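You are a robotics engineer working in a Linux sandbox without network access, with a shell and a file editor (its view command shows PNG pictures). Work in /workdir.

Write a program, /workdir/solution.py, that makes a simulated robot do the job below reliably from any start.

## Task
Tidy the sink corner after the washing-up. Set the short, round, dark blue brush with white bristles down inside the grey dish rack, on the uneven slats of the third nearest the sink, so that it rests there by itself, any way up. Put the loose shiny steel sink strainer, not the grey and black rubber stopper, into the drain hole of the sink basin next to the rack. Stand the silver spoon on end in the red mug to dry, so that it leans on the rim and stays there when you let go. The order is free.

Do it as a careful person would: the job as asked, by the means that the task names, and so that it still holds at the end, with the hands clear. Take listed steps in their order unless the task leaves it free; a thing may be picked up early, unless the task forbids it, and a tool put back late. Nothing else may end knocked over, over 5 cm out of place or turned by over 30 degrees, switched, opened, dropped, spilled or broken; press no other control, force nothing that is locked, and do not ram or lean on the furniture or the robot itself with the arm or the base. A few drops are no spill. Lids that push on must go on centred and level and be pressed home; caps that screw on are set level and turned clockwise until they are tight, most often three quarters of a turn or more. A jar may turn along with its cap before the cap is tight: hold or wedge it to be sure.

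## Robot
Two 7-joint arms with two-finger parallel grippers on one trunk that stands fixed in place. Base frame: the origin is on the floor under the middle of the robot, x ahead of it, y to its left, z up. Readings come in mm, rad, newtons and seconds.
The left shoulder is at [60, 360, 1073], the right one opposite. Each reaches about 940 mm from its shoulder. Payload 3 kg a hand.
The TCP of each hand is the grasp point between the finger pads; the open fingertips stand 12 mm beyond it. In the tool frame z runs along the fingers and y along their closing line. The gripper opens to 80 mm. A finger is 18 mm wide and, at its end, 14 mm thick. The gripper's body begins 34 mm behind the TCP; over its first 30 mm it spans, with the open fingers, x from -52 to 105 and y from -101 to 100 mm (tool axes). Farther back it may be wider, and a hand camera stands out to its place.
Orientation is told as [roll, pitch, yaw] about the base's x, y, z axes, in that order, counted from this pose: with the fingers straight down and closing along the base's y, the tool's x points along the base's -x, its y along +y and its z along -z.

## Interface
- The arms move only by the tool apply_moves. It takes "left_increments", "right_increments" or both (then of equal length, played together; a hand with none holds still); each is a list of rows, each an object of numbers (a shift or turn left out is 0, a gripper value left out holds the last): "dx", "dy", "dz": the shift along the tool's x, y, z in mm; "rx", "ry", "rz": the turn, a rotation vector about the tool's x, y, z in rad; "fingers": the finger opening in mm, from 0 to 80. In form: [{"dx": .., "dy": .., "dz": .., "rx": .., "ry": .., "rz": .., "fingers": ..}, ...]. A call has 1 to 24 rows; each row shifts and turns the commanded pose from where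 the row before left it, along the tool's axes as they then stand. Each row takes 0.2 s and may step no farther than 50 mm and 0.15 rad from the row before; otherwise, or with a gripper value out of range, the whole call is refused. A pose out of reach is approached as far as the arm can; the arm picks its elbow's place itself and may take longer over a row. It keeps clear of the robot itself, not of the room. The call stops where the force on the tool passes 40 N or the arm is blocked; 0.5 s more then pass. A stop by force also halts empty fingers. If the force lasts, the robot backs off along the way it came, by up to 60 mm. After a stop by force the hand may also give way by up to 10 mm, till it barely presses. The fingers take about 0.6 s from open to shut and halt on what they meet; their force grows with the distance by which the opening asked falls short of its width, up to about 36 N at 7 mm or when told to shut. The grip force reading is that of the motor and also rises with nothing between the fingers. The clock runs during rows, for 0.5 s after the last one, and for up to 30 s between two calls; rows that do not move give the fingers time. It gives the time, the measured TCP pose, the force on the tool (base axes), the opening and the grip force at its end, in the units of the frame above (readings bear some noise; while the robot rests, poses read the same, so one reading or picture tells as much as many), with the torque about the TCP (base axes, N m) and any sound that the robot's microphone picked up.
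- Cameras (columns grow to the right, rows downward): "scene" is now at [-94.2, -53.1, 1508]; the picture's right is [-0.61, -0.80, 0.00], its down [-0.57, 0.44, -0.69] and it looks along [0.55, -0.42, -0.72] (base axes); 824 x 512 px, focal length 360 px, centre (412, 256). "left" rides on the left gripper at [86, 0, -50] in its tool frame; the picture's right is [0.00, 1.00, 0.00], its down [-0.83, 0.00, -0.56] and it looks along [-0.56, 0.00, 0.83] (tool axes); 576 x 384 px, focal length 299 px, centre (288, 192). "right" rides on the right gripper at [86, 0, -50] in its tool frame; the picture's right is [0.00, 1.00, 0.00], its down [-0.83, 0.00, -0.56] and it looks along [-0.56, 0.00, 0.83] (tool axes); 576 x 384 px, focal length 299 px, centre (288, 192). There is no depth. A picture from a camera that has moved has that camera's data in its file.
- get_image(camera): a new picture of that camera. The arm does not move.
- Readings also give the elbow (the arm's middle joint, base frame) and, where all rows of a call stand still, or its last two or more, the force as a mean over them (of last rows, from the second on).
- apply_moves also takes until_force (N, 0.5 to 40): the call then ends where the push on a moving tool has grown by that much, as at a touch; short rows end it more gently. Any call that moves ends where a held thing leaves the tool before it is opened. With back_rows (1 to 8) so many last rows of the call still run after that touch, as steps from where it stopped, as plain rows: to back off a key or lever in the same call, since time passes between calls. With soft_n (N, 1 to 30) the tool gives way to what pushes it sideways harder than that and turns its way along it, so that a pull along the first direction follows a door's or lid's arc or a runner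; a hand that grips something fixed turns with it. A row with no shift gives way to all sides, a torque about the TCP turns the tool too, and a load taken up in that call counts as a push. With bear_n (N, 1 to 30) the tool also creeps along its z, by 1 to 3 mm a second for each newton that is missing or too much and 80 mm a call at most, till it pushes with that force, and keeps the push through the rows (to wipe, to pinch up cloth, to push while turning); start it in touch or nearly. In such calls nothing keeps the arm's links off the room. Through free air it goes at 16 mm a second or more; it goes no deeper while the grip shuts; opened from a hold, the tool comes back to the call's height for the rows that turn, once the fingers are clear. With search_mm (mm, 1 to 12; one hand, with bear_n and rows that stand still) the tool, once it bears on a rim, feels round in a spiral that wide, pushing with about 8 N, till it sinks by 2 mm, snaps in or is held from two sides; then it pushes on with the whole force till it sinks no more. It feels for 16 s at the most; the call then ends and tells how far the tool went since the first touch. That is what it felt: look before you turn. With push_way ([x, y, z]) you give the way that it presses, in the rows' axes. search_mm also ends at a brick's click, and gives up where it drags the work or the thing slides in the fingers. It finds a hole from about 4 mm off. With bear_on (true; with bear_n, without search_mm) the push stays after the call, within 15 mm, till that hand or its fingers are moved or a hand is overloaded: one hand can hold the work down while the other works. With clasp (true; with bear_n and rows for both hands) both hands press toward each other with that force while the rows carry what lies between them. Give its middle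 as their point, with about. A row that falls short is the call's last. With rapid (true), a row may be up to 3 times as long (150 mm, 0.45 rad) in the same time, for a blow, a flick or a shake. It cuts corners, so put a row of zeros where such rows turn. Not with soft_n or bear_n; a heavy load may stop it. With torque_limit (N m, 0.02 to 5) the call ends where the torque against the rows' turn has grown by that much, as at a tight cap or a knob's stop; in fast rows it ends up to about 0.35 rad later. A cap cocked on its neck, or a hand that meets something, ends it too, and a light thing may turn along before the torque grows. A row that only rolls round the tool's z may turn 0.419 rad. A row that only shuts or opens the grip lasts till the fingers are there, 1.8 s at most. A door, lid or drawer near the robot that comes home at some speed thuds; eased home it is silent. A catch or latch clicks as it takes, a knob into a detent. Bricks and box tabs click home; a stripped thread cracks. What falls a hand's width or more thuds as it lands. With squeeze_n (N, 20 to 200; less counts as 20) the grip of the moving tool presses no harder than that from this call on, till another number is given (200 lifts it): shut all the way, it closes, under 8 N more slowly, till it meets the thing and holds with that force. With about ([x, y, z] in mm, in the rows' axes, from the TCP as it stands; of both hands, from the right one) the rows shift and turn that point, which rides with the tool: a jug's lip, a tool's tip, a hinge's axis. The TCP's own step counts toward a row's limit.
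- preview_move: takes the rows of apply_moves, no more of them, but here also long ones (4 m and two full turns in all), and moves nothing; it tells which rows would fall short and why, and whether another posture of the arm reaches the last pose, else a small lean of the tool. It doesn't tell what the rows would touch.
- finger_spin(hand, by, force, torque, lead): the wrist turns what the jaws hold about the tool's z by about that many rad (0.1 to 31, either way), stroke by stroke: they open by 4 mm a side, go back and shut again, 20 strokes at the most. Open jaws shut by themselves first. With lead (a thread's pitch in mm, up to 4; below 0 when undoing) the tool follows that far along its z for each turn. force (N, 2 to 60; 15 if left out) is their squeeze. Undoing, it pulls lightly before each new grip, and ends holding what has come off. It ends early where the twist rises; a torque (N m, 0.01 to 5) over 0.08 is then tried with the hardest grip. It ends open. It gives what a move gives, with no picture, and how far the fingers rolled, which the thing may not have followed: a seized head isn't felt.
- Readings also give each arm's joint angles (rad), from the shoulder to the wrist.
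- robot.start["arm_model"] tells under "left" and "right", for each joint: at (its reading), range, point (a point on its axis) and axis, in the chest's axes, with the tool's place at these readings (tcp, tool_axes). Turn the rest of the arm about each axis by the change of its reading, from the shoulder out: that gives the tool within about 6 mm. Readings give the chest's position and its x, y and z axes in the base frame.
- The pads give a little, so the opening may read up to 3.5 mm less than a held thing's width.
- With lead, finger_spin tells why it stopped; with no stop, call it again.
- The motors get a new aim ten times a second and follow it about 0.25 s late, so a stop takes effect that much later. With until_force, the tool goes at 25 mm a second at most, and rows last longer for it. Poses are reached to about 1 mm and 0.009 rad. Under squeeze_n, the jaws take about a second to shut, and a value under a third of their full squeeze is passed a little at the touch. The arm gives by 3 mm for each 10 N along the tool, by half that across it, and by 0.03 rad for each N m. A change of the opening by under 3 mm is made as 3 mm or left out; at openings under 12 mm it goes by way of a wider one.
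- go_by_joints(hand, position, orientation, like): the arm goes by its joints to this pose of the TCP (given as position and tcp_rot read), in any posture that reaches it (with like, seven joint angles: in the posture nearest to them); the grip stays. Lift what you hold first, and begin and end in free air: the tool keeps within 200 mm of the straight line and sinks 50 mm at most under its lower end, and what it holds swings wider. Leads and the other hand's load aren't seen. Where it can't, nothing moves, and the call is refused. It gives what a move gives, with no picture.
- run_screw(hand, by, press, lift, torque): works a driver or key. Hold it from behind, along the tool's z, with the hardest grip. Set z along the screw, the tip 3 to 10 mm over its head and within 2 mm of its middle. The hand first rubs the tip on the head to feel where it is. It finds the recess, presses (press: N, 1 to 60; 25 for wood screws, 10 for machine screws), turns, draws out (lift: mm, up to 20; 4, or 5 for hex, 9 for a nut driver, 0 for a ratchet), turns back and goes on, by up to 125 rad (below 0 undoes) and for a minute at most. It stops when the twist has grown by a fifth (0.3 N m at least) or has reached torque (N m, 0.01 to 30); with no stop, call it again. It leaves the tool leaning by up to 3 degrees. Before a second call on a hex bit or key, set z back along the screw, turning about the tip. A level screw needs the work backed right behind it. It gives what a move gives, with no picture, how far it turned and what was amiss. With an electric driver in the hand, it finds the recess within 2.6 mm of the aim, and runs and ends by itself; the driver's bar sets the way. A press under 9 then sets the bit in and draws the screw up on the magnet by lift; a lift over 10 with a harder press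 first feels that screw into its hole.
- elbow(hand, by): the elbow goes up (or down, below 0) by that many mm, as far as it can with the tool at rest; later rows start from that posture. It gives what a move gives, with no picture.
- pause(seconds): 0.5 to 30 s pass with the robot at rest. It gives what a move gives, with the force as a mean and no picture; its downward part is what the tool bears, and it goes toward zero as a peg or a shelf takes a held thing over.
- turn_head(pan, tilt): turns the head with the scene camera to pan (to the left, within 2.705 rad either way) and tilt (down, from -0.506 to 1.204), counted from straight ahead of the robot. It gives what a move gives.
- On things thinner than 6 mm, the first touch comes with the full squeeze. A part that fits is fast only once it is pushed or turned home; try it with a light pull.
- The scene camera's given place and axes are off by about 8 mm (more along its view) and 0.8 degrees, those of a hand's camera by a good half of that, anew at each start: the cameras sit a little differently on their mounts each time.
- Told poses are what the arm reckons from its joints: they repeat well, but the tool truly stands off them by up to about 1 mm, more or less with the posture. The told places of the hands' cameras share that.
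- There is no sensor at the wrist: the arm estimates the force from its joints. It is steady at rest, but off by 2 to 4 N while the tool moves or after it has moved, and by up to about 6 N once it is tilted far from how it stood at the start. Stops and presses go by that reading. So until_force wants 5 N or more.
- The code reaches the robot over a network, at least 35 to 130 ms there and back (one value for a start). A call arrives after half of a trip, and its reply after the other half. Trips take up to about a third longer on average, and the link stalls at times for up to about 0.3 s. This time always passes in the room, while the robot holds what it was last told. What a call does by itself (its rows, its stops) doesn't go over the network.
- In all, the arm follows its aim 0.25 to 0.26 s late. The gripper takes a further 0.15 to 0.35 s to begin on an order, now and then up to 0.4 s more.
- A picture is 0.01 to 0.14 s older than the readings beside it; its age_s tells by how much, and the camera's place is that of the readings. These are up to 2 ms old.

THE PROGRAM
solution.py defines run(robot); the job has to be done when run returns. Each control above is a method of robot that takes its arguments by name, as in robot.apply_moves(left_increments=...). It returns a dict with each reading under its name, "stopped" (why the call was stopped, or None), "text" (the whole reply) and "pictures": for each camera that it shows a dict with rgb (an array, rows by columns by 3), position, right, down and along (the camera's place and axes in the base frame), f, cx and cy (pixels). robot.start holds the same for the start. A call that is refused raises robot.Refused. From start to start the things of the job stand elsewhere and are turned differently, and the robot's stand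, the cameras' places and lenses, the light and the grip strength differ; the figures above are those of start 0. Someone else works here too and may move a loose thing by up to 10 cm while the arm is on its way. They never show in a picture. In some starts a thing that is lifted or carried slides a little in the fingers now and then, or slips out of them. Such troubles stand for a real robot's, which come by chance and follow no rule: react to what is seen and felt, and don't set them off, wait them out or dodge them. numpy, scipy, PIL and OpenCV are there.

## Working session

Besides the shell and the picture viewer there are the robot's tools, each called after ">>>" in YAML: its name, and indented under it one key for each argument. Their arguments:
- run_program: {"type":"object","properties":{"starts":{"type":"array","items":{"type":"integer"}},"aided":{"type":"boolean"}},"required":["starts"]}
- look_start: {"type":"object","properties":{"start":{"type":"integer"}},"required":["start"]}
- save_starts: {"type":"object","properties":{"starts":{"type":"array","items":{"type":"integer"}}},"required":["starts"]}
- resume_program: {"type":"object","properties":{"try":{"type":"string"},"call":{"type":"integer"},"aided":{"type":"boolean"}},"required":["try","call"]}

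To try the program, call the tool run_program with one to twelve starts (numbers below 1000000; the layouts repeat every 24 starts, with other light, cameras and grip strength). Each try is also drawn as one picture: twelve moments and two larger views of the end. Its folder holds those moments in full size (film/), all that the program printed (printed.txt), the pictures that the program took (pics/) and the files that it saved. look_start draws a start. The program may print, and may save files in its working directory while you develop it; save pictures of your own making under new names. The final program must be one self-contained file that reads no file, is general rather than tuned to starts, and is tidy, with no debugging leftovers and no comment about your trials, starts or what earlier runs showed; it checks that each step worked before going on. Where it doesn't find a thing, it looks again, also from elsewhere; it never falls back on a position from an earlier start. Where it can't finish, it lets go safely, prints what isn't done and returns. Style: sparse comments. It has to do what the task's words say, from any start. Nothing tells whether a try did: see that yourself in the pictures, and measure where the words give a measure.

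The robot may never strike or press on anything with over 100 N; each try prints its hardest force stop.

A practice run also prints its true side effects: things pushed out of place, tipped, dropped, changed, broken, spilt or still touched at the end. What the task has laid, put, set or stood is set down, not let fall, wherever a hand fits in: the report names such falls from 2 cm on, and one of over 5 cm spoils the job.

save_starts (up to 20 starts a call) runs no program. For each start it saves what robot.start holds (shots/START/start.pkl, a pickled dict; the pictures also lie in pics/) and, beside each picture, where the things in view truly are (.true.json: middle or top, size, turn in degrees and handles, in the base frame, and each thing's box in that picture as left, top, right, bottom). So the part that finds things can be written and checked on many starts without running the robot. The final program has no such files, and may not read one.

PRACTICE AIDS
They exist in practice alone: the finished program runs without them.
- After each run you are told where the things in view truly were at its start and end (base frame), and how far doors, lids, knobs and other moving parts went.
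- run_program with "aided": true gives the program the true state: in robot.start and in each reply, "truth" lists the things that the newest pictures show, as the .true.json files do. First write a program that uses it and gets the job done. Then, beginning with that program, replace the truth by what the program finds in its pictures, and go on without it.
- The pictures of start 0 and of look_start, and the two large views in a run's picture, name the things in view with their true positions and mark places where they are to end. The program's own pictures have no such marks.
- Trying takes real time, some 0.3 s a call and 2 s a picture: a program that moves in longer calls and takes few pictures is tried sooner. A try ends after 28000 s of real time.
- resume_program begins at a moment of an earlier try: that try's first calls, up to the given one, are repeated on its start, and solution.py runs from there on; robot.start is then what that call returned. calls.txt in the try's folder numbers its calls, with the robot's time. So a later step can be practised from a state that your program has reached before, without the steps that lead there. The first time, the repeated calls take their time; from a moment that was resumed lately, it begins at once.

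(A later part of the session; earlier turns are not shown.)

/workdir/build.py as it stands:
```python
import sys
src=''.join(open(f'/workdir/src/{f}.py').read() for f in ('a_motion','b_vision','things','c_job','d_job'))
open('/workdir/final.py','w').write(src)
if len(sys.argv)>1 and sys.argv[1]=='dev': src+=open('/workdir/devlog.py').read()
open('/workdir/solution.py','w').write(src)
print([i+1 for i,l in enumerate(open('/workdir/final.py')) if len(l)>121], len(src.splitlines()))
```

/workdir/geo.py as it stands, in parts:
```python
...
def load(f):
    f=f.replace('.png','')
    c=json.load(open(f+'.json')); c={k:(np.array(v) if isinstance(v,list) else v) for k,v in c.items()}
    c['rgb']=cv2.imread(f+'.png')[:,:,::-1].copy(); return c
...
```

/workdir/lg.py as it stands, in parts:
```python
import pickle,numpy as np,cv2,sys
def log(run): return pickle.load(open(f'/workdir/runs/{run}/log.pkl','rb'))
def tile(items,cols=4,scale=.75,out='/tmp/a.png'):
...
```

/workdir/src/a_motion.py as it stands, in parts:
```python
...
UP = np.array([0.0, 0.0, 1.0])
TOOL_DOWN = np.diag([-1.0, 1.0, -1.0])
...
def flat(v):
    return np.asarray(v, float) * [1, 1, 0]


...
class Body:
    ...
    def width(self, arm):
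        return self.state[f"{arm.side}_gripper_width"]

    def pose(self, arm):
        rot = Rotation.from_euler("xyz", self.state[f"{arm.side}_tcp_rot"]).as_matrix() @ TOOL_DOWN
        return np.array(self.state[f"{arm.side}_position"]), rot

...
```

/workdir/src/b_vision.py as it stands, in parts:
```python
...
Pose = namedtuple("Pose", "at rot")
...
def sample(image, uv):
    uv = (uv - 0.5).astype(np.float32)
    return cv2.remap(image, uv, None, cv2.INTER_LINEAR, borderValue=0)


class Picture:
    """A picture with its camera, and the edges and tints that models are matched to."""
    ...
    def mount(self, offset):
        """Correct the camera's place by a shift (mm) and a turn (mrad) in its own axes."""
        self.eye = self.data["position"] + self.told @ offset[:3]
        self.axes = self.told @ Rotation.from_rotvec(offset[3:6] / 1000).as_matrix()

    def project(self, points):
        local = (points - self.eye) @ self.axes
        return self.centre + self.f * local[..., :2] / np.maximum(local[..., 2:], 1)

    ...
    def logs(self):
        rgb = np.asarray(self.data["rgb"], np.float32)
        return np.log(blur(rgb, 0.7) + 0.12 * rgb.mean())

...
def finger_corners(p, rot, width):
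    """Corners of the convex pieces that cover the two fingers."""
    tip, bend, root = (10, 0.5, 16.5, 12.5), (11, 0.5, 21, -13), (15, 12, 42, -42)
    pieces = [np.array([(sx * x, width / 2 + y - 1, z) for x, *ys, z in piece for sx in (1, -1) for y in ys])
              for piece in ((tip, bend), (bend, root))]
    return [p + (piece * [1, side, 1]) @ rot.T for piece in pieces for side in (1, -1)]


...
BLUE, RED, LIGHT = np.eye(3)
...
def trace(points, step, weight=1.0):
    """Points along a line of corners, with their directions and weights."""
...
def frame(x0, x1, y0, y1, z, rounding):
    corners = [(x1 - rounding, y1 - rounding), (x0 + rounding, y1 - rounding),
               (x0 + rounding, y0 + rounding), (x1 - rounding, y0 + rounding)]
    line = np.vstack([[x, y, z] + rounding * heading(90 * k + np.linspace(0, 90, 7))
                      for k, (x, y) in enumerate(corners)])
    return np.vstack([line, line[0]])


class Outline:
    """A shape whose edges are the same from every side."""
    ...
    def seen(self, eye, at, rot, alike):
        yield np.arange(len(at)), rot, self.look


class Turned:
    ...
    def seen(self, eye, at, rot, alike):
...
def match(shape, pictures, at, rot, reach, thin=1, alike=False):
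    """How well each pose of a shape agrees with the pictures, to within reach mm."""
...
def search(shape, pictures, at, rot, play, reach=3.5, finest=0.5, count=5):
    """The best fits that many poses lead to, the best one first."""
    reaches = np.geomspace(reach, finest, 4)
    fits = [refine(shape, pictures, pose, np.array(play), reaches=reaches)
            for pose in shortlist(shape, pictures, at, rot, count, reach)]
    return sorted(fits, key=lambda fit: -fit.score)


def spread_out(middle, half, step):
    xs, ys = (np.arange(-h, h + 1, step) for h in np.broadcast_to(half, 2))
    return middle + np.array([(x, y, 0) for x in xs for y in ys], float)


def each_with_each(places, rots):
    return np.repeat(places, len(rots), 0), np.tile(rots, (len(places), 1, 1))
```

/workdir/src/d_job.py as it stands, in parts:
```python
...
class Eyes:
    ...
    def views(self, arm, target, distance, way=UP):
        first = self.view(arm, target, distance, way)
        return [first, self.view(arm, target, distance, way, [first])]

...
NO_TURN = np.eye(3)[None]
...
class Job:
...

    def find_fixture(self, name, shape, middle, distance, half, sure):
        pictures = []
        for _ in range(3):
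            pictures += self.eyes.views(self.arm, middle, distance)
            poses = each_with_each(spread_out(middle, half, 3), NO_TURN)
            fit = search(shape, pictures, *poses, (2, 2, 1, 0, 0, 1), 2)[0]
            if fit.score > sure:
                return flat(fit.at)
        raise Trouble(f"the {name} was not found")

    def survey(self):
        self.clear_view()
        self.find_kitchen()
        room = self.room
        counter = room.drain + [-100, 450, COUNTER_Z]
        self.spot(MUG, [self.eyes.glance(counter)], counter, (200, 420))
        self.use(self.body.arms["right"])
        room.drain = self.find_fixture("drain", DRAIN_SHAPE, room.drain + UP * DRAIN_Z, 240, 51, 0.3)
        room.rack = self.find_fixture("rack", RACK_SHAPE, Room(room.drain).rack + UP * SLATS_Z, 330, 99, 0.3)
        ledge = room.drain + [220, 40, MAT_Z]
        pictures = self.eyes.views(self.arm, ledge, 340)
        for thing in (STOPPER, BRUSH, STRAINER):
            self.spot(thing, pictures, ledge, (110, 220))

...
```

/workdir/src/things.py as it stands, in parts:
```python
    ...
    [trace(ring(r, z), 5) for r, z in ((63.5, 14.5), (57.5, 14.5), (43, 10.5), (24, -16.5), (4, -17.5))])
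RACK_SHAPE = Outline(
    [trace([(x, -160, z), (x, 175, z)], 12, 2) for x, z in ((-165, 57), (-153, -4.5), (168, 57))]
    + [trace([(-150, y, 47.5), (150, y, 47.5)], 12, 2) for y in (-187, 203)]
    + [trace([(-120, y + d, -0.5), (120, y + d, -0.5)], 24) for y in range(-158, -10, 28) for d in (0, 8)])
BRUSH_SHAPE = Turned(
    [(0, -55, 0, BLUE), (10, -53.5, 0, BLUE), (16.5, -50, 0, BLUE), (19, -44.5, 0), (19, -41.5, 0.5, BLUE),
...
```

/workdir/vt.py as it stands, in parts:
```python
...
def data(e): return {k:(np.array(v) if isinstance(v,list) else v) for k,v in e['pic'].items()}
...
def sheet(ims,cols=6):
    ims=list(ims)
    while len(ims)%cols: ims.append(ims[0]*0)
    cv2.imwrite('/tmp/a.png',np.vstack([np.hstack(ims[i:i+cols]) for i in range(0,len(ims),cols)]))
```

>>> run_program:
  starts: [7]
  aided: true

```text
start 7: the program ran to its end; ended at 341 s after 230 calls; force stops 0; side effects: none; picture: runs/017_start7/film.png
truly, at the start (base frame, mm): palm brush middle [767.0, -301.0, 958.0], turned -6.0 degrees; dish rack top [619.0, 14.0, 941.0], turned -90.0 degrees; basket strainer middle [771.0, -395.0, 951.0], turned -89.0 degrees; basket drain hole top [509.0, -349.0, 728.0], turned -90.0 degrees; spoon middle [286.0, 234.0, 919.0], turned -23.0 degrees; pull-down spray head middle [586.0, -369.0, 1147.0], slid to -0.0 (shut 0.0, open 75.0); tap spout middle [691.0, -471.0, 1252.0], turned to -45.1 degrees (shut -45.0, open 48.0); dish rack middle [639.0, 115.0, 979.0], turned -90.0 degrees; mug middle [310.0, 39.0, 957.0], turned -53.0 degrees; brush soap button middle [772.0, -254.0, 957.0], slid to -0.0 (shut 0.0, open 6.0); disposer stopper middle [742.0, -176.0, 930.0], turned -90.0 degrees; tap lever middle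 [699.0, -621.0, 990.0], turned to -0.0 degrees (shut 0.0, open 42.0); tap heat knob middle [752.0, -616.0, 991.0], turned to -0.0 degrees (shut 0.0, open 90.0); ribbed drip mat middle [731.0, -552.0, 923.0], turned -90.0 degrees
truly, at the end (base frame, mm): palm brush middle [763.0, -303.0, 958.0], turned -6.0 degrees; dish rack top [619.0, 14.0, 941.0], turned -90.0 degrees; basket strainer middle [509.0, -348.0, 735.0], turned -12.0 degrees; basket drain hole top [509.0, -349.0, 728.0], turned -90.0 degrees; spoon middle [281.0, 38.0, 993.0], turned 39.0 degrees; tea towel middle [431.0, 425.0, 913.0], its own corners [[305.0, 515.0, 911.0], [303.0, 509.0, 913.0], [313.0, 510.0, 914.0], [314.0, 513.0, 916.0]], 26% lying open; pull-down spray head middle [586.0, -369.0, 1147.0], slid to -0.0 (shut 0.0, open 75.0); tap spout middle [691.0, -471.0, 1252.0], turned to -45.1 degrees (shut -45.0, open 48.0)
truly, parts that move: pull-down spray head slides from 0 (shut) to 75 (open) mm: -0 at the start, -0 to -0 on the way, -0 at the end; tap spout turns from -45 (shut) to 48 (open) degrees: -45.1 at the start, -45.1 to -45.1 on the way, -45.1 at the end; brush soap button slides from 0 (shut) to 6 (open) mm: -0 at the start, -0 to -0 on the way, -0 at the end; tap lever turns from 0 (shut) to 42 (open) degrees: -0 at the start, -0 to -0 on the way, -0 at the end; tap heat knob turns from 0 (shut) to 90 (open) degrees: -0 at the start, -0 to -0 on the way, -0 at the end; left sink cupboard door turns from 0 (shut) to 108 (open) degrees: 0 at the start, 0 to 0 on the way, 0 at the end; pan cupboard door turns from 0 (shut) to 108 (open) degrees: 0 at the start, 0 to 0 on the way, 0 at the end
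brush: the brush met something above the slats
brush: the brush met something above the slats
brush: the brush met something above the slats
brush: the brush met something above the slats
brush: the brush met something above the slats
brush: the brush met something above the slats
brush: the brush met something above the slats
brush: the brush met something above the slats
brush: the brush met something above the slats
Not done: the brush is not in the rack.
```

```bash
cd /workdir && cat runs/017_start7/dev.txt | awk 'NR<28 || NR>42'; grep -n "apply_moves" runs/017_start7/calls.txt | sed -n 8,16p | cut -c1-330; wc -l final.py src/*
```

```text
7 KITCHEN [0, 1] [ 488.1 -367.   928.1] 0.6 [0.44] 0.7s
7 kitchen [ 488.1 -367.     0. ]
9 seek mug [2] [-190.  403.  959.] tilt 0.0 0.75 err [ -1.1 -17.8   2.1] 1d 0.3s
20 mount right 3 [ 0.3 -3.1  6.2  3.1  5.   2.3]
20 seek spoon [3, 4, 5] [-201.  602.  919.] tilt 1.0 0.33 err [1.3 0.8 0. ] 4d 1.6s
28 DRAIN [6, 7] [ 509.2 -347.9  745.9] 0.52 [0.08] 0.3s
37 RACK [8, 9] [613.4 195.8 941.3] 0.43 [0.42] 0.3s
43 seek stopper [10, 11] [234. 172. 931.] tilt 0.0 0.73 err [0.9 0.3 1.1] 0d 0.6s
43 seek brush [10, 11] [258.  48. 958.] tilt 90.0 0.83 err [ 0.5  1.  -0.4] 1d 1.2s
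43 seek strainer [10, 11] [263. -47. 951.] tilt 44.0 0.38 err [0.7 0.2 0.4] 2d 1.1s
50 seek brush [12, 13] [258.  48. 958.] tilt 90.0 0.74 err [ 0.3  1.1 -0.3] 1d 1.0s
50   brush_grasp r [25.9 16.5  0.4  0.5] gap 8.6 cost 3.0 
55   confirm 14 0.77 1.2
56   confirm 15 0.64 0.8
65   load 15  [9.9 0.  8.5] w 57.5 
65   brush_set_down r [   2.2 -167.9   -6.9    0. ] gap 23.9 cost 1.6 
69   load 15  [9.9 0.  8.5] w 57.4 
72   lowered 61.9 w 57.3
73   brush_set_down r [   1.6 -167.4   -5.5   -0.5] gap 24.2 cost 0.8 
76   load 15  [9.9 0.  8.5] w 57.3 
79   lowered 61.5 w 57.3
80   brush_set_down r [   0.8 -165.8   -4.8   -0.1] gap 24.0 cost 0.8 
84   load 15  [9.9 0.  8.5] w 57.3 
86   lowered 61.2 w 57.3
88   brush_set_down r [   0.4 -163.1  -10.8   -0.7] gap 24.4 cost 0.9 
91   load 15  [9.9 0.  8.5] w 57.3 
94   lowered 60.8 w 57.3
143   lowered -0.1 w 57.3
152 seek strainer [16, 17] [261. -47. 951.] tilt 44.0 0.42 err [0.2 0.5 0.3] 1d 0.8s
152   strainer_grasp r [-51.6  98.9   0.6  -0.3] gap 7.3 cost 13.6 
161   confirm 18 0.42 2.4
162   confirm 19 0.38 2.2
169   load 20  [20.7  0.  12.1] w 14.8 err [ 0.5  0.3 -0.4] 1d
169   strainer_set_down r [65.3 20.3 -0.1 -0.4] gap 8.0 cost 1.1 {'seat': np.False_}
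177   load 21 CHANGED [ 9.3  0.  19.9] w 14.8 err [0.3 1.3 0.8] 2d
177   strainer_set_down r [127.7  18.6  -0.1   0.6] gap 9.9 cost 0.7 {'seat': np.False_}
183   load 22  [ 9.3  0.  19.9] w 14.8 err [-0.9  0.1 -0.2] 2d
189   lowered 0.2 w 14.8
203 seek strainer [23, 24] [  0.   0. 757.] tilt 21.0 0.36 err [0.5 0.4 1.6] 1d 1.2s
203   strainer_grasp r [ 3.1 59.7  0.   1. ] gap 9.9 cost 0.6 
208   confirm 25 0.43 0.7
209   confirm 26 0.36 0.4
217   load 27  [-0.5 -0.1 19.6] w 15.4 err [-0.9  0.4  1.4] 1d
217   strainer_set_down r [-72.5   0.   -0.6  -0.3] gap 8.0 cost 0.3 {'seat': np.True_}
220   load 28  [-0.5 -0.1 19.6] w 15.4 err [-0.2  0.4  2. ] 0d
226   lowered 1.4 w 15.4
240 seek strainer [29, 30] [  0.   0. 736.] tilt 1.0 0.35 err [0.4 0.4 1.2] 1d 0.9s
260 mount left 3 [-5.6  0.9 -3.4 -2.2  4.8  1.6]
265 seek spoon [34, 35] [-221.  582.  919.] tilt 1.0 0.33 err [2.1 0.2 0.4] 3d 0.6s
270 seek mug [36, 37] [-210.  401.  958.] tilt 0.0 0.56 err [ 0.4 -0.7  0.8] 1d 0.4s
276   head 38 [ -0.9 -16.5   0.6] 0.79
276   spoon_grasp r [-22.1   2.6   1. ] gap 7.6 cost 19.6 
276   spoon_set_down r [-122.9  148.2   19. ] gap 8.8 cost 5.3 
276   spoon_grasp r [-30.3  15.3   0.5] gap 7.9 cost 4.8 
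276   spoon_set_down r [-180.    -1.8   22. ] gap 13.9 cost 1.2 
276   spoon_grasp l NONE 
276   spoon_grasp l NONE 
288   confirm 39 0.36 0.4
290   confirm 40 0.5 0.9
300   load 41  [30.2  0.  14.7] w 9.0 err [ 2.  -0.8  1.3] 1d
300   spoon_set_down r [-139.9    0.5   22. ] gap 14.2 cost 0.9 
306   load 42  [30.2  0.  14.7] w 9.0 err [ 1.4  1.4 -0.2] 1d
306   head 43 [-0.3 -0.2  0.6] 0.78
314   lowered -10.1 w 9.0
329 seek spoon [44, 45] [-227.  387.  993.] tilt 55.0 0.42 err [ 1.1  1.3 -0.5] 1d 0.6s
334 seek mug [46, 47] [-207.  405.  958.] tilt 0.0 0.56 err [0.2 0.8 1.3] 1d 0.4s
341 end
49:49 70.7 s apply_moves
50:50 71.8 s apply_moves
51:51 73.3 s apply_moves
55:55 77.9 s apply_moves
56:56 79.0 s apply_moves
57:57 80.4 s apply_moves
61:61 85.2 s apply_moves
62:62 86.3 s apply_moves
63:63 87.7 s apply_moves
  1465 final.py
   449 src/a_motion.py
   332 src/b_vision.py
   120 src/c_job.py
   456 src/d_job.py
   108 src/things.py
     9 src/things_aid.py
  2939 total
```

```bash
cd /workdir && cat > v2.py <<'E'
import sys,pickle,time,glob,os
for f in ('a_motion','b_vision','things','c_job','d_job'): exec(open(f'/workdir/src/{f}.py').read())
np.set_printoptions(suppress=True,precision=1,linewidth=170)
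def runs(pat): return sorted(os.path.basename(os.path.dirname(f)) for f in glob.glob(f'/workdir/runs/{pat}*/log.pkl'))
def log(run): return pickle.load(open(f'/workdir/runs/{run}/log.pkl','rb'))
def toolpose(e):
    s=e['state']; c=e['cam']; return np.array(s[c+'_position']),Rotation.from_euler('xyz',s[c+'_tcp_rot']).as_matrix()@TOOL_DOWN
def pic(L,i):
    e=L['log'][i]; c=e['cam']; m=e['mount'] if c=='scene' else [x['mount'] for x in L['log'] if x['cam']==c][-1]
    return Picture({k:(np.array(v) if isinstance(v,list) else v) for k,v in e['pic'].items()},m,finger_corners(*toolpose(e),e['state'][c+'_gripper_width']) if c!='scene' else ())
def tagged(L,w): return [i for i,e in enumerate(L['log']) if w in e['tag']]
def draw(P,shape=None,pose=None,scale=1.,g=.7,txt=''):
    rgb=np.asarray(P.data['rgb']); im=cv2.resize((255*np.clip(rgb[:,:,::-1]/np.percentile(rgb,99.5),0,1)**g).astype(np.uint8),None,fx=scale,fy=scale,interpolation=cv2.INTER_CUBIC if scale>1 else cv2.INTER_AREA)
    if shape:
        for _,f,look in shape.seen(P.eye,pose[0][None],pose[1][None],True):
            for p in P.project(pose[0]+look.points@f[0].T)*scale:
                if np.abs(p).max()<5000: cv2.circle(im,(int(p[0]),int(p[1])),1,(0,255,0),-1)
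    cv2.putText(im,txt,(3,12),0,.45,(0,255,255),1); return im
def overlay(P,shape,pose,half=70,size=288,g=.6,txt=''):
    pose=Pose(*pose[:2]); uv=P.project(pose.at); z=(pose.at-P.eye)@P.axes[:,2]; s=size/(2*half*P.f/max(z,60))
    M=np.array([[-s,0,size/2+s*(uv[0]-.5)],[0,-s,size/2+s*(uv[1]-.5)]])
    rgb=np.asarray(P.data['rgb']); im=cv2.warpAffine((255*np.clip(rgb[:,:,::-1]/np.percentile(rgb,99),0,1)**g).astype(np.uint8),M,(size,size),flags=cv2.INTER_CUBIC)
    for _,f,look in shape.seen(P.eye,pose.at[None],pose.rot[None],True) if shape else ():
        for p in (P.project(pose.at+look.points@f[0].T)-.5)@M[:,:2].T+M[:,2]:
            if 0<=p[0]<size-1 and 0<=p[1]<size-1: im[int(round(p[1])),int(round(p[0]))]=(0,255,0)
    cv2.putText(im,txt,(3,12),0,.4,(0,255,255),1)
    return im
def sheet(ims,cols=6):
    ims=list(ims); h,w=ims[0].shape[:2]; ims=[cv2.resize(i,(w,h)) for i in ims]
    while len(ims)%cols: ims.append(ims[0]*0)
    cv2.imwrite('/tmp/a.png',np.vstack([np.hstack(ims[i:i+cols]) for i in range(0,len(ims),cols)]))
E
python - <<'E'
exec(open('/workdir/v2.py').read())
L=log('017_start7'); D=np.array([509,-349,0.])
sheet([draw(pic(L,i),RACK_SHAPE,(D+[105,461,941],np.eye(3)),1.5) for i in (8,9)],2)
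E
```

```text
(no output)
```

View /tmp/a.png

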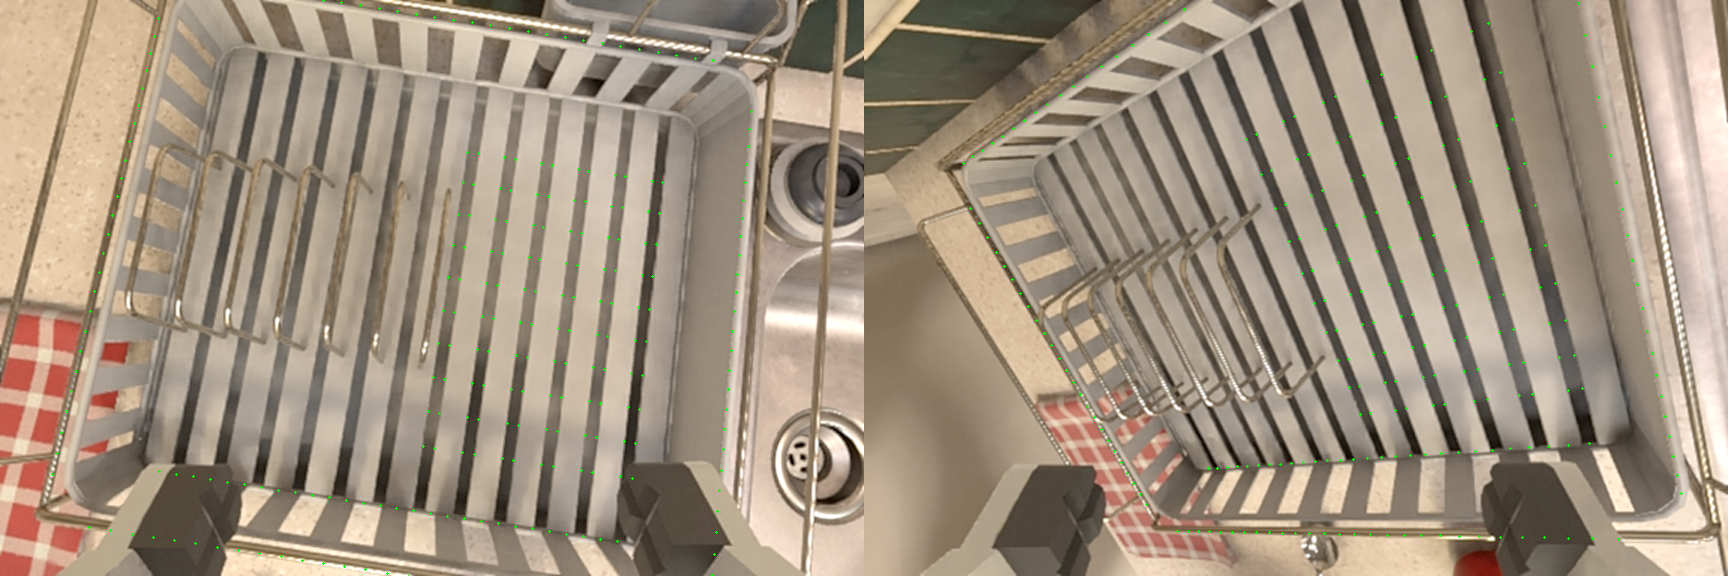

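```bash
cd /workdir && python - <<'E'
exec(open('/workdir/v2.py').read())
L=log('017_start7'); D=np.array([509,-349,0.]); R=D+[105,461,0]
ims=[]
for z in (940.5,988.5):
  for i in (8,9):
    P=pic(L,i); s=.8
    xs=np.arange(-220,220,s); ys=np.arange(-240,260,s)
    g=np.dstack([*np.meshgrid(R[0]+xs,R[1]+ys,indexing='ij'),np.full((len(xs),len(ys)),z)])
    im=np.ascontiguousarray(sample(np.asarray(P.data['rgb'])[:,:,::-1].copy(),P.project(g)))
    for v in range(-200,201,50):
        cv2.putText(im,str(v),(int((v+240)/s)-10,12),0,.35,(0,255,0),1); cv2.putText(im,str(v),(0,int((v+220)/s)+3),0,.35,(0,255,0),1)
        for u in range(-200,201,50): cv2.circle(im,(int((v+240)/s),int((u+220)/s)),1,(0,0,255),-1)
    ims.append(im)
    if z<950:
        pr=sample(P.logs.mean(2),P.project(g))[(xs>-130)&(xs<-90)].mean(0); d=np.gradient(pr)
        from scipy.signal import find_peaks
        print(ys[find_peaks(-d,.03)[0]],ys[find_peaks(d,.03)[0]])
sheet(ims,2)
E
```

```text
[-236.8 -232.8 -220.8 -207.2 -200.8 -158.4 -130.4 -102.4  -74.4  -45.6  -17.6   10.4   38.4   66.4   94.4  122.4  151.2  171.2  178.4  206.4  229.6  235.2  240. ] [-230.4 -150.4 -121.6  -93.6  -66.4  -37.6   -9.6   18.4   46.4   75.2  102.4  130.4  158.4  181.6  185.6  190.4  225.6  237.6  241.6  256.8]
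[-212.  -208.8 -200.8 -196.  -180.  -158.4 -130.4 -102.4  -73.6  -45.6  -17.6   11.2   39.2   67.2   96.   124.   152.8  177.6  183.2] [-227.2 -222.4 -210.4 -206.4 -177.6 -149.6 -121.6  -94.4  -66.4  -38.4  -10.4   17.6   45.6   73.6  101.6  129.6  156.8  187.2  240. ]
```

View /tmp/a.png

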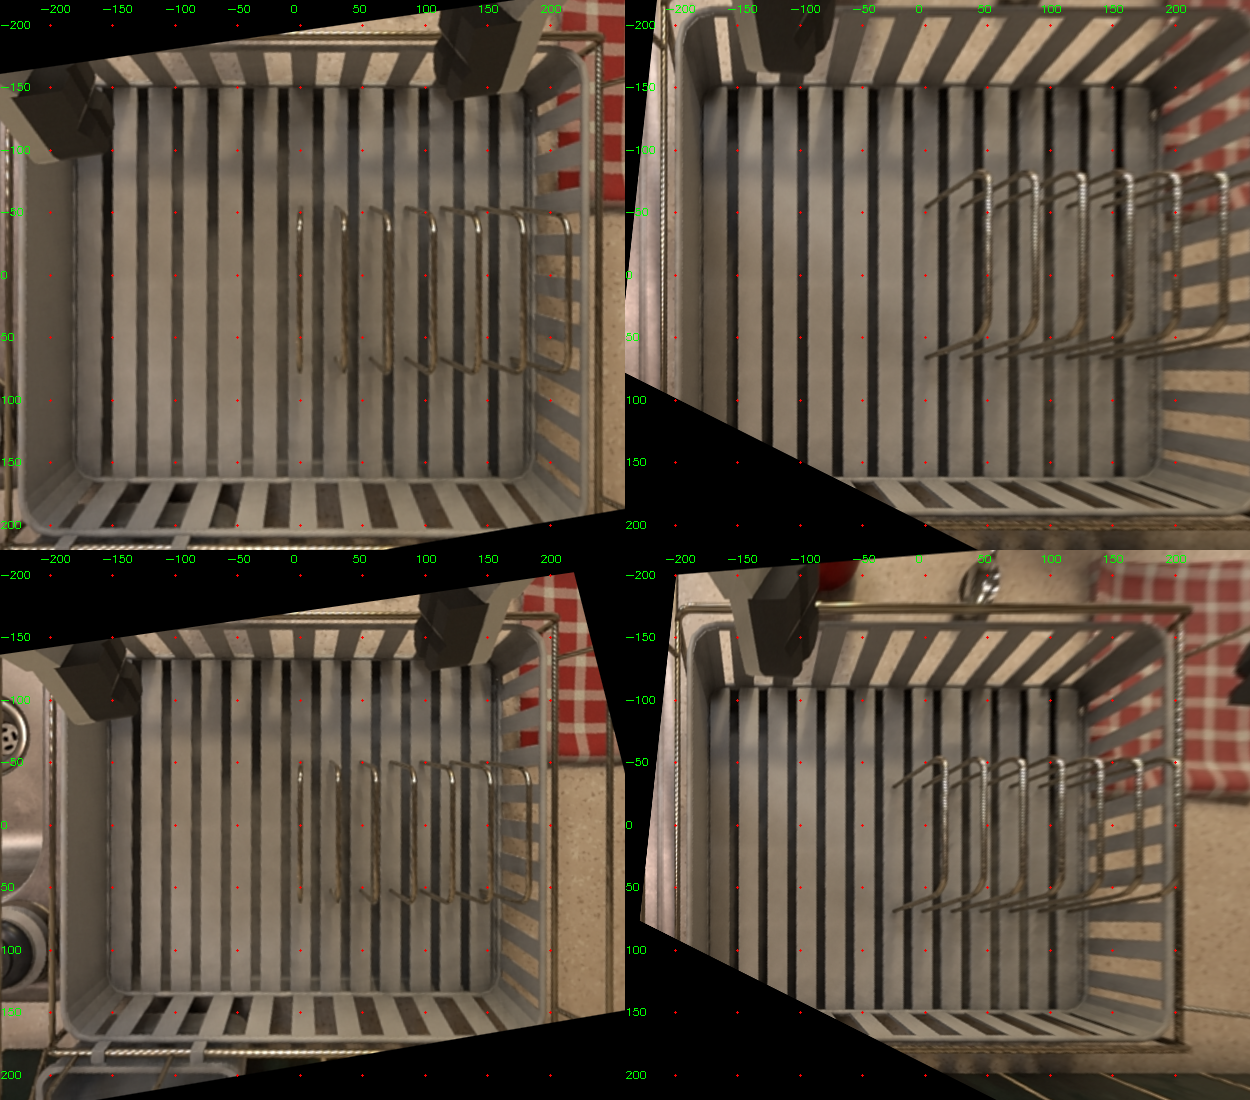

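```bash
cd /workdir && python - <<'E'
t=open('src/things.py').read()
i=t.index('RACK_SHAPE = '); j=t.index('BRUSH_SHAPE = ')
t=t[:i]+'''RACK_GAPS = -154.4 + 28.15 * np.arange(12)
RACK_SHAPE = Outline(
    [trace(frame(-151, 162, -178, 185, -0.5, 20), 8, 1.5), trace(frame(-162, 172, -192, 197, 48, 24), 8)]
    + [trace([(-148, y + side, -0.5), (158, y + side, -0.5)], 26) for y in RACK_GAPS for side in (-4, 4)],
    [(x, y + side, 0) for x in range(-140, 160, 48) for y in RACK_GAPS for side in (0, 14)],
    [-0.3 * LIGHT, 0.3 * LIGHT] * 84)
'''+t[j:]
open('src/things.py','w').write(t)
E
cat > t20.py <<'E'
exec(open('/workdir/v2.py').read())
def go(P,R):
    fs=search(RACK_SHAPE,P,*each_with_each(spread_out(R+[1,2,941],99,3),NO_TURN),(2,2,1,0,0,1),2,count=8)
    print((fs[0].at-R).round(),round(fs[0].score,2),[round(float(f.score),2) for f in fs if np.linalg.norm(f.at-fs[0].at)>8][:1],end=' | ')
L=log('017_start7'); R=np.array([509+105,-349+461,0.])
for ii in ((8,),(9,),(8,9)): go([pic(L,i) for i in ii],R)
print()
for run in runs('016'):
    L=log(run); m=pickle.load(open(f'/workdir/runs/{run}/mount.pkl','rb'))
    for e in L['log']: e['mount']=m[e['cam']] if m[e['cam']] is not None else np.zeros(6)
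    go([pic(L,i) for i in tagged(L,'rack')],L['D']+[105,461,0]); go([pic(L,i) for i in tagged(L,'find palm')[-2:]],L['D']+[105,461,0]); print()
E
python t20.py
```

```text
[  0.  -0. 941.] 0.63 [0.58] | [ -0. -28. 941.] 0.68 [0.67] | [  0.  -0. 941.] 0.63 [0.59] | 
[  1.  -4. 938.] 0.64 [0.62] | [  0.  -2. 941.] 0.4 [0.39] | 
[  1.  56. 939.] 0.81 [0.76] | [  1.   1. 940.] 0.48 [0.44] | 
[  1.  -1. 941.] 0.63 [0.58] | [  6.  -0. 940.] 0.45 [0.39] | 
[ -0.  -0. 939.] 0.67 [0.63] | [ -1.  -0. 941.] 0.5 [0.45] | 
[  1.  -1. 940.] 0.66 [0.61] | [  0.  -0. 940.] 0.47 [0.43] | 
[ -1.  28. 938.] 0.66 [0.66] | [ -2.   0. 940.] 0.33 [0.31] | 
[  1.  -1. 940.] 0.68 [0.65] | [ -2.   0. 940.] 0.41 [0.38] | 
[ -2.   1. 938.] 0.68 [0.63] | [ -3.   0. 941.] 0.45 [0.44] | 
```

```bash
cd /workdir && cat > t20.py <<'E'
exec(open('/workdir/v2.py').read())
cases=[]
L=log('017_start7'); R=np.array([509+105,-349+461,0.])
for ii in ((8,),(9,),(8,9)): cases.append(([pic(L,i) for i in ii],R))
for run in runs('016'):
    L=log(run); m=pickle.load(open(f'/workdir/runs/{run}/mount.pkl','rb'))
    for e in L['log']: e['mount']=m[e['cam']] if m[e['cam']] is not None else np.zeros(6)
    cases.append(([pic(L,i) for i in tagged(L,'rack')],L['D']+[105,461,0]))
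# where does each line sit?
def probe(name,f,rng1,rng2):
    best=max(((np.mean([match(Outline([f(a,b)]),P,(R+UP*941)[None],NO_TURN,.8)[0] for P,R in cases]),a,b) for a in rng1 for b in rng2))
    print(name,np.round(best,2).tolist())
Z=np.arange(-8,9,2); 
probe('floor -x',lambda a,z:trace([(a,-150,z),(a,160,z)],8),range(-160,-142),Z)
probe('floor +x',lambda a,z:trace([(a,-150,z),(a,160,z)],8),range(152,170),Z)
probe('floor -y',lambda a,z:trace([(-130,a,z),(140,a,z)],8),range(-186,-168),Z)
probe('floor +y',lambda a,z:trace([(-130,a,z),(140,a,z)],8),range(175,195),Z)
Z=np.arange(36,66,2)
for r in ((-168,-155),(-182,-168),(160,175),(175,188)): probe('rim x',lambda a,z:trace([(a,-150,z),(a,160,z)],8),range(*r),Z)
for r in ((-194,-180),(-208,-194),(185,200),(200,214)): probe('rim y',lambda a,z:trace([(-130,a,z),(140,a,z)],8),range(*r),Z)
for k in (0,1,2): probe('hoop',lambda a,z:trace([(-40,a,z),(55,a,z)],8),range(-6+30*k,8+30*k),np.arange(30,80,2))
E
python t20.py
```

```text
floor -x [0.34, -152.0, -2.0]
floor +x [0.3, 162.0, -2.0]
floor -y [0.29, -177.0, 2.0]
floor +y [0.35, 177.0, 0.0]
rim x [0.32, -161.0, 48.0]
rim x [0.29, -169.0, 48.0]
rim x [0.31, 171.0, 50.0]
rim x [0.26, 185.0, 40.0]
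rim y [0.35, -187.0, 48.0]
rim y [0.24, -197.0, 54.0]
rim y [0.23, 199.0, 48.0]
rim y [0.33, 203.0, 50.0]
hoop [0.35, 2.0, 70.0]
hoop [0.34, 28.0, 56.0]
hoop [0.29, 65.0, 40.0]
```

```bash
cd /workdir && cat > t20.py <<'E'
exec(open('/workdir/v2.py').read())
cases=[]
L=log('017_start7'); R=np.array([509+105,-349+461,0.])
for ii in ((8,),(9,),(8,9)): cases.append(([pic(L,i) for i in ii],R))
for run in runs('016'):
    L=log(run); m=pickle.load(open(f'/workdir/runs/{run}/mount.pkl','rb'))
    for e in L['log']: e['mount']=m[e['cam']] if m[e['cam']] is not None else np.zeros(6)
    cases.append(([pic(L,i) for i in tagged(L,'rack')],L['D']+[105,461,0]))
    cases.append(([pic(L,i) for i in tagged(L,'rack')+tagged(L,'find palm')[-1:]],L['D']+[105,461,0]))
G=RACK_GAPS
def mk(wg,wt,wn,wr):
    tr=[trace(frame(-152,162,-177,177,0,20),8),trace(frame(-161,171,-187,199,48,24),8,wr)]+[trace([(-148, y + side, -0.5), (158, y + side, -0.5)], 26,wg) for y in G for side in (-4, 4)]
    xs=range(-140,160,48)
    sp=[(x,y,0) for x in xs for y in G]+[(x,y+14,0) for x in xs for y in G]; ti=[-wt*LIGHT]*84+[wt*LIGHT]*84
    sp+=[(x,y,0) for x in xs for y in (G[0]-28,G[-1]+28)]; ti+=[wn*LIGHT]*14
    return Outline(tr,sp,ti)
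for par in ((.3,0,0,1),(.1,0,0,1),(.3,.1,0,1),(.3,.1,.6,1),(0.01,.15,0,1),(.3,0,0,2),(.15,.1,.5,1.5)):
    sh=mk(*par); out=[]; sc=[]
    for P,R in cases:
        fs=search(sh,P,*each_with_each(spread_out(R+[1,2,941],99,3),NO_TURN),(2,2,1,0,0,1),2,count=8)
        d=[np.linalg.norm(flat(f.at-R)) for f in fs]; a=max([f.score for f,e in zip(fs,d) if e<8],default=0); b=max([f.score for f,e in zip(fs,d) if e>=12],default=0)
        out.append(int(100*(a-b))); sc.append(a)
    print(par,out,round(min(sc),2))
E
python t20.py
```

```text
(0.3, 0, 0, 1) [4, 5, 5, 7, 6, 0, 5, 3, 4, 8, 8, -1, 1, 5, 4, 5, 10, 3, 7] 0.32
(0.1, 0, 0, 1) [5, 4, 3, 8, 6, 2, 5, 2, 4, 6, 10, -2, 1, 6, 5, 7, 9, 4, 8] 0.29
(0.3, 0.1, 0, 1) [5, 4, 6, 8, 6, 0, 6, 4, 5, 8, 9, 0, 2, 5, 5, 5, 10, 3, 7] 0.38
(0.3, 0.1, 0.6, 1) [5, 6, 5, 8, 6, 1, 7, 5, 6, 8, 9, 0, 3, 5, 6, 5, 11, 3, 6] 0.36
(0.01, 0.15, 0, 1) [8, 3, 4, 9, 7, 2, 6, 2, 5, 8, 9, -1, 2, 7, 6, 8, 13, 4, 8] 0.37
(0.3, 0, 0, 2) [5, 6, 3, 8, 6, 4, 6, 3, 4, 10, 8, -1, 5, 6, 6, 6, 12, 3, 8] 0.31
(0.15, 0.1, 0.5, 1.5) [6, 6, 4, 9, 6, 4, 7, 4, 6, 9, 9, 0, 4, 7, 7, 6, 12, 3, 9] 0.34
```

```bash
cd /workdir && python - <<'E'
t=open('src/things.py').read()
i=t.index('RACK_SHAPE = '); j=t.index('BRUSH_SHAPE = ')
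t=t[:i]+'''RACK_SHAPE = Outline(
    [trace(frame(-152, 162, -177, 177, 0, 20), 8), trace(frame(-161, 171, -187, 199, 48, 24), 8, 1.5)]
    + [trace([(-148, y + side, 0), (158, y + side, 0)], 26, 0.15) for y in RACK_GAPS for side in (-4, 4)],
    [(x, y + side, 0) for x in range(-140, 160, 48) for y in RACK_GAPS for side in (0, 14)],
    [-0.1 * LIGHT, 0.1 * LIGHT] * 84)
'''+t[j:]
open('src/things.py','w').write(t)
d=open('src/d_job.py').read()
d=d.replace('''    def find_fixture(self, name, shape, middle, distance, half, sure):
        pictures = []
        for _ in range(3):
            pictures += self.eyes.views(self.arm, middle, distance)
            poses = each_with_each(spread_out(middle, half, 3), NO_TURN)
            fit = search(shape, pictures, *poses, (2, 2, 1, 0, 0, 1), 2)[0]
            if fit.score > sure:
''','''    def find_fixture(self, name, shape, middle, distance):
        pictures = []
        for half in (51, 99, 150):
            pictures += self.eyes.views(self.arm, middle, distance)
            poses = each_with_each(spread_out(middle, half, 3), NO_TURN)
            fit = max(search(shape, pictures, *poses, (2, 2, 1, 0, 0, 1), 2, count=8),
                      key=lambda fit: fit.score - np.linalg.norm(fit.at - middle) / 1000)
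            if fit.score > 0.28:
''').replace("DRAIN_Z, 240, 51, 0.3)","DRAIN_Z, 240)").replace("SLATS_Z, 330, 99, 0.3)","SLATS_Z, 370)")
open('src/d_job.py','w').write(d)
E
python build.py dev
cat > rep.py <<'E'
import sys,glob,re
for f in sorted(glob.glob(f'/workdir/runs/{sys.argv[1]}*/dev.txt')):
    print('==',f.split('/')[-2])
    for l in open(f):
        w=l.split()
        keep=any(k in l for k in('TROUBLE','stopped','CHANGED','FELT','NONE'))
        m=re.search(r'err \[(.*?)\] (\d+)d',l)
        if m:
            e=[float(x) for x in m.group(1).split()]
            if 'seek' in l and len(re.search(r'\[(.*?)\]',l).group(1).split())==2 and (max(map(abs,e))>3.2 or int(m.group(2))>6): keep=True
            if 'load' in l and (max(map(abs,e))>4 or int(m.group(2))>6): keep=True
        m=re.search(r'cost ([\d.]+)',l)
        if m and float(m.group(1))>25 and 'spoon' not in l: keep=True
        m=re.search(r'lowered (\S+)',l)
        if m and abs(float(m.group(1)))>5: keep=True
        if keep: print(l.rstrip()[:170])
E
```

```text
[] 1545
```

>>> run_program:
  starts: [48,52,50,51,62]
  aided: true

```text
start 48: the program ran to its end; ended at 295 s after 195 calls; force stops 0; side effects: none; picture: runs/018_start48/film.png
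truly, at the start (base frame, mm): palm brush middle [817.0, -501.0, 958.0], turned -6.0 degrees; dish rack top [669.0, -186.0, 941.0], turned -90.0 degrees; basket strainer middle [821.0, -595.0, 951.0], turned -89.0 degrees; basket drain hole top [559.0, -549.0, 728.0], turned -90.0 degrees; spoon middle [381.0, -22.0, 919.0], turned -10.0 degrees; mug middle [392.0, -168.0, 957.0], turned 80.0 degrees; dish rack middle [689.0, -85.0, 979.0], turned -90.0 degrees; pull-down spray head middle [636.0, -569.0, 1147.0], slid to -0.0 (shut 0.0, open 75.0); tea towel middle [481.0, 225.0, 913.0], its own corners [[355.0, 315.0, 911.0], [353.0, 309.0, 913.0], [363.0, 310.0, 914.0], [364.0, 313.0, 916.0]], 26% lying open
truly, at the end (base frame, mm): palm brush middle [653.0, -189.0, 970.0], turned -1.0 degrees; dish rack top [669.0, -186.0, 941.0], turned -90.0 degrees; basket strainer middle [559.0, -550.0, 735.0], turned -11.0 degrees; basket drain hole top [559.0, -549.0, 728.0], turned -90.0 degrees; spoon middle [389.0, -147.0, 1006.0], turned -92.0 degrees; pull-down spray head middle [636.0, -569.0, 1147.0], slid to -0.0 (shut 0.0, open 75.0)
truly, parts that move: pull-down spray head slides from 0 (shut) to 75 (open) mm: -0 at the start, -0 to -0 on the way, -0 at the end; tap spout turns from -45 (shut) to 48 (open) degrees: -45.1 at the start, -45.1 to -45.1 on the way, -45.1 at the end; brush soap button slides from 0 (shut) to 6 (open) mm: -0 at the start, -0 to -0 on the way, -0 at the end; tap lever turns from 0 (shut) to 42 (open) degrees: -0 at the start, -0 to -0 on the way, -0 at the end; tap heat knob turns from 0 (shut) to 90 (open) degrees: -0 at the start, -0 to -0 on the way, -0 at the end; left sink cupboard door turns from 0 (shut) to 108 (open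) degrees: 0 at the start, 0 to 0 on the way, 0 at the end; pan cupboard door turns from 0 (shut) to 108 (open) degrees: 0 at the start, 0 to 0 on the way, 0 at the end
Done.

start 52: the program ran to its end; ended at 542 s after 381 calls; force stops 0; side effects: none; picture: runs/018_start52/film.png
truly, at the start (base frame, mm): palm brush middle [917.0, -252.0, 958.0], turned -6.0 degrees; dish rack top [769.0, 64.0, 941.0], turned -90.0 degrees; basket strainer middle [921.0, -345.0, 951.0], turned -89.0 degrees; basket drain hole top [659.0, -299.0, 728.0], turned -90.0 degrees; spoon middle [484.0, 241.0, 919.0], turned 117.0 degrees; red mug top [406.0, 24.0, 917.0], turned -68.0 degrees; pull-down spray head middle [736.0, -319.0, 1147.0], slid to -0.0 (shut 0.0, open 75.0); mug middle [413.0, 7.0, 957.0], turned -68.0 degrees; tap spout middle [841.0, -421.0, 1252.0], turned to -45.1 degrees (shut -45.0, open 48.0); dish rack middle [789.0, 164.0, 979.0], turned -90.0 degrees
truly, at the end (base frame, mm): palm brush middle [768.0, 65.0, 970.0], turned 14.0 degrees; dish rack top [769.0, 64.0, 941.0], turned -90.0 degrees; basket strainer middle [659.0, -300.0, 735.0], turned -14.0 degrees; basket drain hole top [659.0, -299.0, 728.0], turned -90.0 degrees; spoon middle [421.0, 10.0, 994.0], turned 158.0 degrees; tea towel middle [572.0, 473.0, 913.0], its own corners [[447.0, 565.0, 911.0], [445.0, 559.0, 913.0], [454.0, 559.0, 914.0], [456.0, 563.0, 916.0]], 26% lying open
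truly, parts that move: pull-down spray head slides from 0 (shut) to 75 (open) mm: -0 at the start, -0 to -0 on the way, -0 at the end; tap spout turns from -45 (shut) to 48 (open) degrees: -45.1 at the start, -45.1 to -45.1 on the way, -45.1 at the end; brush soap button slides from 0 (shut) to 6 (open) mm: -0 at the start, -0 to -0 on the way, -0 at the end; tap lever turns from 0 (shut) to 42 (open) degrees: -0 at the start, -0 to -0 on the way, -0 at the end; tap heat knob turns from 0 (shut) to 90 (open) degrees: -0 at the start, -0 to -0 on the way, -0 at the end; left sink cupboard door turns from 0 (shut) to 108 (open) degrees: 0 at the start, 0 to 0 on the way, 0 at the end; pan cupboard door turns from 0 (shut) to 108 (open) degrees: 0 at the start, 0 to 0 on the way, 0 at the end; spray button slides from 0 (shut) to 2 (open) mm: -0 at the start, -0 to -0 on the way, -0 at the end
spoon: the spoon is not where it was
spoon: the spoon has slipped out of the fingers
spoon: the spoon was not found
spoon: the fingers missed the spoon
spoon: the left hand finds no place to look from
spoon: the left hand finds no place to look from
spoon: the left hand finds no place to look from
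spoon: the left hand finds no place to look from
spoon: the left hand finds no place to look from
Not done: the spoon is not in the mug.

start 50: the program ran to its end; ended at 275 s after 188 calls; force stops 0; side effects: none; picture: runs/018_start50/film.png
truly, at the start (base frame, mm): palm brush middle [817.0, -152.0, 958.0], turned -6.0 degrees; dish rack top [669.0, 164.0, 941.0], turned -90.0 degrees; basket strainer middle [821.0, -245.0, 951.0], turned -89.0 degrees; basket drain hole top [559.0, -199.0, 728.0], turned -90.0 degrees; spoon middle [369.0, 368.0, 919.0], turned -160.0 degrees; pull-down spray head middle [636.0, -219.0, 1147.0], slid to -0.0 (shut 0.0, open 75.0); spray button middle [640.0, -235.0, 1134.0], slid to -0.0 (shut 0.0, open 2.0); tap spout middle [741.0, -321.0, 1252.0], turned to -45.1 degrees (shut -45.0, open 48.0); mug middle [350.0, 107.0, 957.0], turned 72.0 degrees; dish rack middle [689.0, 264.0, 979.0], turned -90.0 degrees; brush soap button middle [822.0, -104.0, 957.0], slid to -0.0 (shut 0.0, open 6.0); rack cutlery cup middle [862.0, 142.0, 969.0], turned -90.0 degrees
truly, at the end (base frame, mm): palm brush middle [669.0, 164.0, 970.0], turned 16.0 degrees; dish rack top [669.0, 164.0, 941.0], turned -90.0 degrees; basket strainer middle [560.0, -199.0, 735.0], turned -121.0 degrees; basket drain hole top [559.0, -199.0, 728.0], turned -90.0 degrees; spoon middle [368.0, 95.0, 993.0], turned -163.0 degrees; tea towel middle [481.0, 575.0, 913.0], its own corners [[355.0, 665.0, 911.0], [353.0, 659.0, 913.0], [363.0, 660.0, 914.0], [364.0, 663.0, 916.0]], 26% lying open
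truly, parts that move: pull-down spray head slides from 0 (shut) to 75 (open) mm: -0 at the start, -0 to -0 on the way, -0 at the end; spray button slides from 0 (shut) to 2 (open) mm: -0 at the start, -0 to -0 on the way, -0 at the end; tap spout turns from -45 (shut) to 48 (open) degrees: -45.1 at the start, -45.1 to -45.1 on the way, -45.1 at the end; brush soap button slides from 0 (shut) to 6 (open) mm: -0 at the start, -0 to -0 on the way, -0 at the end; tap lever turns from 0 (shut) to 42 (open) degrees: -0 at the start, -0 to -0 on the way, -0 at the end; tap heat knob turns from 0 (shut) to 90 (open) degrees: -0 at the start, -0 to -0 on the way, -0 at the end; left sink cupboard door turns from 0 (shut) to 108 (open) degrees: 0 at the start, 0 to 0 on the way, 0 at the end; pan cupboard door turns from 0 (shut) to 108 (open) degrees: 0 at the start, 0 to 0 on the way, 0 at the end
Done.

start 51: the program ran to its end; ended at 295 s after 192 calls; force stops 0; side effects: none; picture: runs/018_start51/film.png
truly, at the start (base frame, mm): palm brush middle [767.0, -552.0, 958.0], turned -6.0 degrees; dish rack top [619.0, -236.0, 941.0], turned -90.0 degrees; basket strainer middle [771.0, -645.0, 951.0], turned -89.0 degrees; basket drain hole top [508.0, -599.0, 728.0], turned -90.0 degrees; spoon middle [337.0, -28.0, 919.0], turned -174.0 degrees; pull-down spray head middle [586.0, -619.0, 1147.0], slid to -0.0 (shut 0.0, open 75.0); dish rack middle [639.0, -136.0, 979.0], turned -90.0 degrees; tap spout middle [691.0, -721.0, 1252.0], turned to -45.1 degrees (shut -45.0, open 48.0); tea towel middle [431.0, 175.0, 913.0], its own corners [[305.0, 265.0, 911.0], [303.0, 259.0, 913.0], [313.0, 260.0, 914.0], [314.0, 263.0, 916.0]],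 26% lying open; rack cutlery cup middle [812.0, -258.0, 969.0], turned -90.0 degrees; mug middle [249.0, -244.0, 957.0], turned 84.0 degrees
truly, at the end (base frame, mm): palm brush middle [594.0, -234.0, 970.0], turned 0.0 degrees; dish rack top [619.0, -236.0, 941.0], turned -90.0 degrees; basket strainer middle [508.0, -599.0, 735.0], turned -48.0 degrees; basket drain hole top [508.0, -599.0, 728.0], turned -90.0 degrees; spoon middle [223.0, -256.0, 992.0], turned -13.0 degrees; pull-down spray head middle [586.0, -619.0, 1147.0], slid to -0.0 (shut 0.0, open 75.0); mug middle [250.0, -245.0, 957.0], turned 84.0 degrees
truly, parts that move: pull-down spray head slides from 0 (shut) to 75 (open) mm: -0 at the start, -0 to -0 on the way, -0 at the end; tap spout turns from -45 (shut) to 48 (open) degrees: -45.1 at the start, -45.1 to -45.1 on the way, -45.1 at the end; brush soap button slides from 0 (shut) to 6 (open) mm: -0 at the start, -0 to -0 on the way, -0 at the end; tap lever turns from 0 (shut) to 42 (open) degrees: -0 at the start, -0 to -0 on the way, -0 at the end; tap heat knob turns from 0 (shut) to 90 (open) degrees: -0 at the start, -0 to -0 on the way, -0 at the end; left sink cupboard door turns from 0 (shut) to 108 (open) degrees: 0 at the start, 0 to 0 on the way, 0 at the end; pan cupboard door turns from 0 (shut) to 108 (open) degrees: 0 at the start, 0 to 0 on the way, 0 at the end
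spoon: the spoon is not where it was
Done.

start 62: the program ran to its end; ended at 327 s after 220 calls; force stops 0; side effects: none; picture: runs/018_start62/film.png
truly, at the start (base frame, mm): palm brush middle [917.0, -351.0, 958.0], turned -6.0 degrees; dish rack top [769.0, -36.0, 941.0], turned -90.0 degrees; basket strainer middle [921.0, -445.0, 951.0], turned -89.0 degrees; basket drain hole top [659.0, -399.0, 728.0], turned -90.0 degrees; spoon middle [418.0, 243.0, 919.0], turned -93.0 degrees; pull-down spray head middle [736.0, -419.0, 1147.0], slid to -0.0 (shut 0.0, open 75.0); mug middle [436.0, -52.0, 957.0], turned -87.0 degrees; dish rack middle [789.0, 65.0, 979.0], turned -90.0 degrees; tap spout middle [841.0, -521.0, 1252.0], turned to -45.1 degrees (shut -45.0, open 48.0); tea towel middle [581.0, 375.0, 913.0], its own corners [[455.0, 465.0, 911.0], [453.0, 459.0, 913.0], [463.0, 460.0, 914.0], [464.0, 463.0, 916.0]], 26% lying open
truly, at the end (base frame, mm): palm brush middle [760.0, -37.0, 971.0], turned 2.0 degrees; dish rack top [769.0, -36.0, 941.0], turned -90.0 degrees; basket strainer middle [658.0, -399.0, 735.0], turned 72.0 degrees; basket drain hole top [659.0, -399.0, 728.0], turned -90.0 degrees; spoon middle [457.0, -39.0, 993.0], turned 172.0 degrees
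truly, parts that move: pull-down spray head slides from 0 (shut) to 75 (open) mm: -0 at the start, -0 to -0 on the way, -0 at the end; tap spout turns from -45 (shut) to 48 (open) degrees: -45.1 at the start, -45.1 to -45.1 on the way, -45.1 at the end; brush soap button slides from 0 (shut) to 6 (open) mm: -0 at the start, -0 to -0 on the way, -0 at the end; tap lever turns from 0 (shut) to 42 (open) degrees: -0 at the start, -0 to -0 on the way, -0 at the end; tap heat knob turns from 0 (shut) to 90 (open) degrees: -0 at the start, -0 to -0 on the way, -0 at the end; left sink cupboard door turns from 0 (shut) to 108 (open) degrees: 0 at the start, 0 to 0 on the way, 0 at the end; pan cupboard door turns from 0 (shut) to 108 (open) degrees: 0 at the start, 0 to 0 on the way, 0 at the end
strainer: the strainer has slipped out of the fingers
Done.
```

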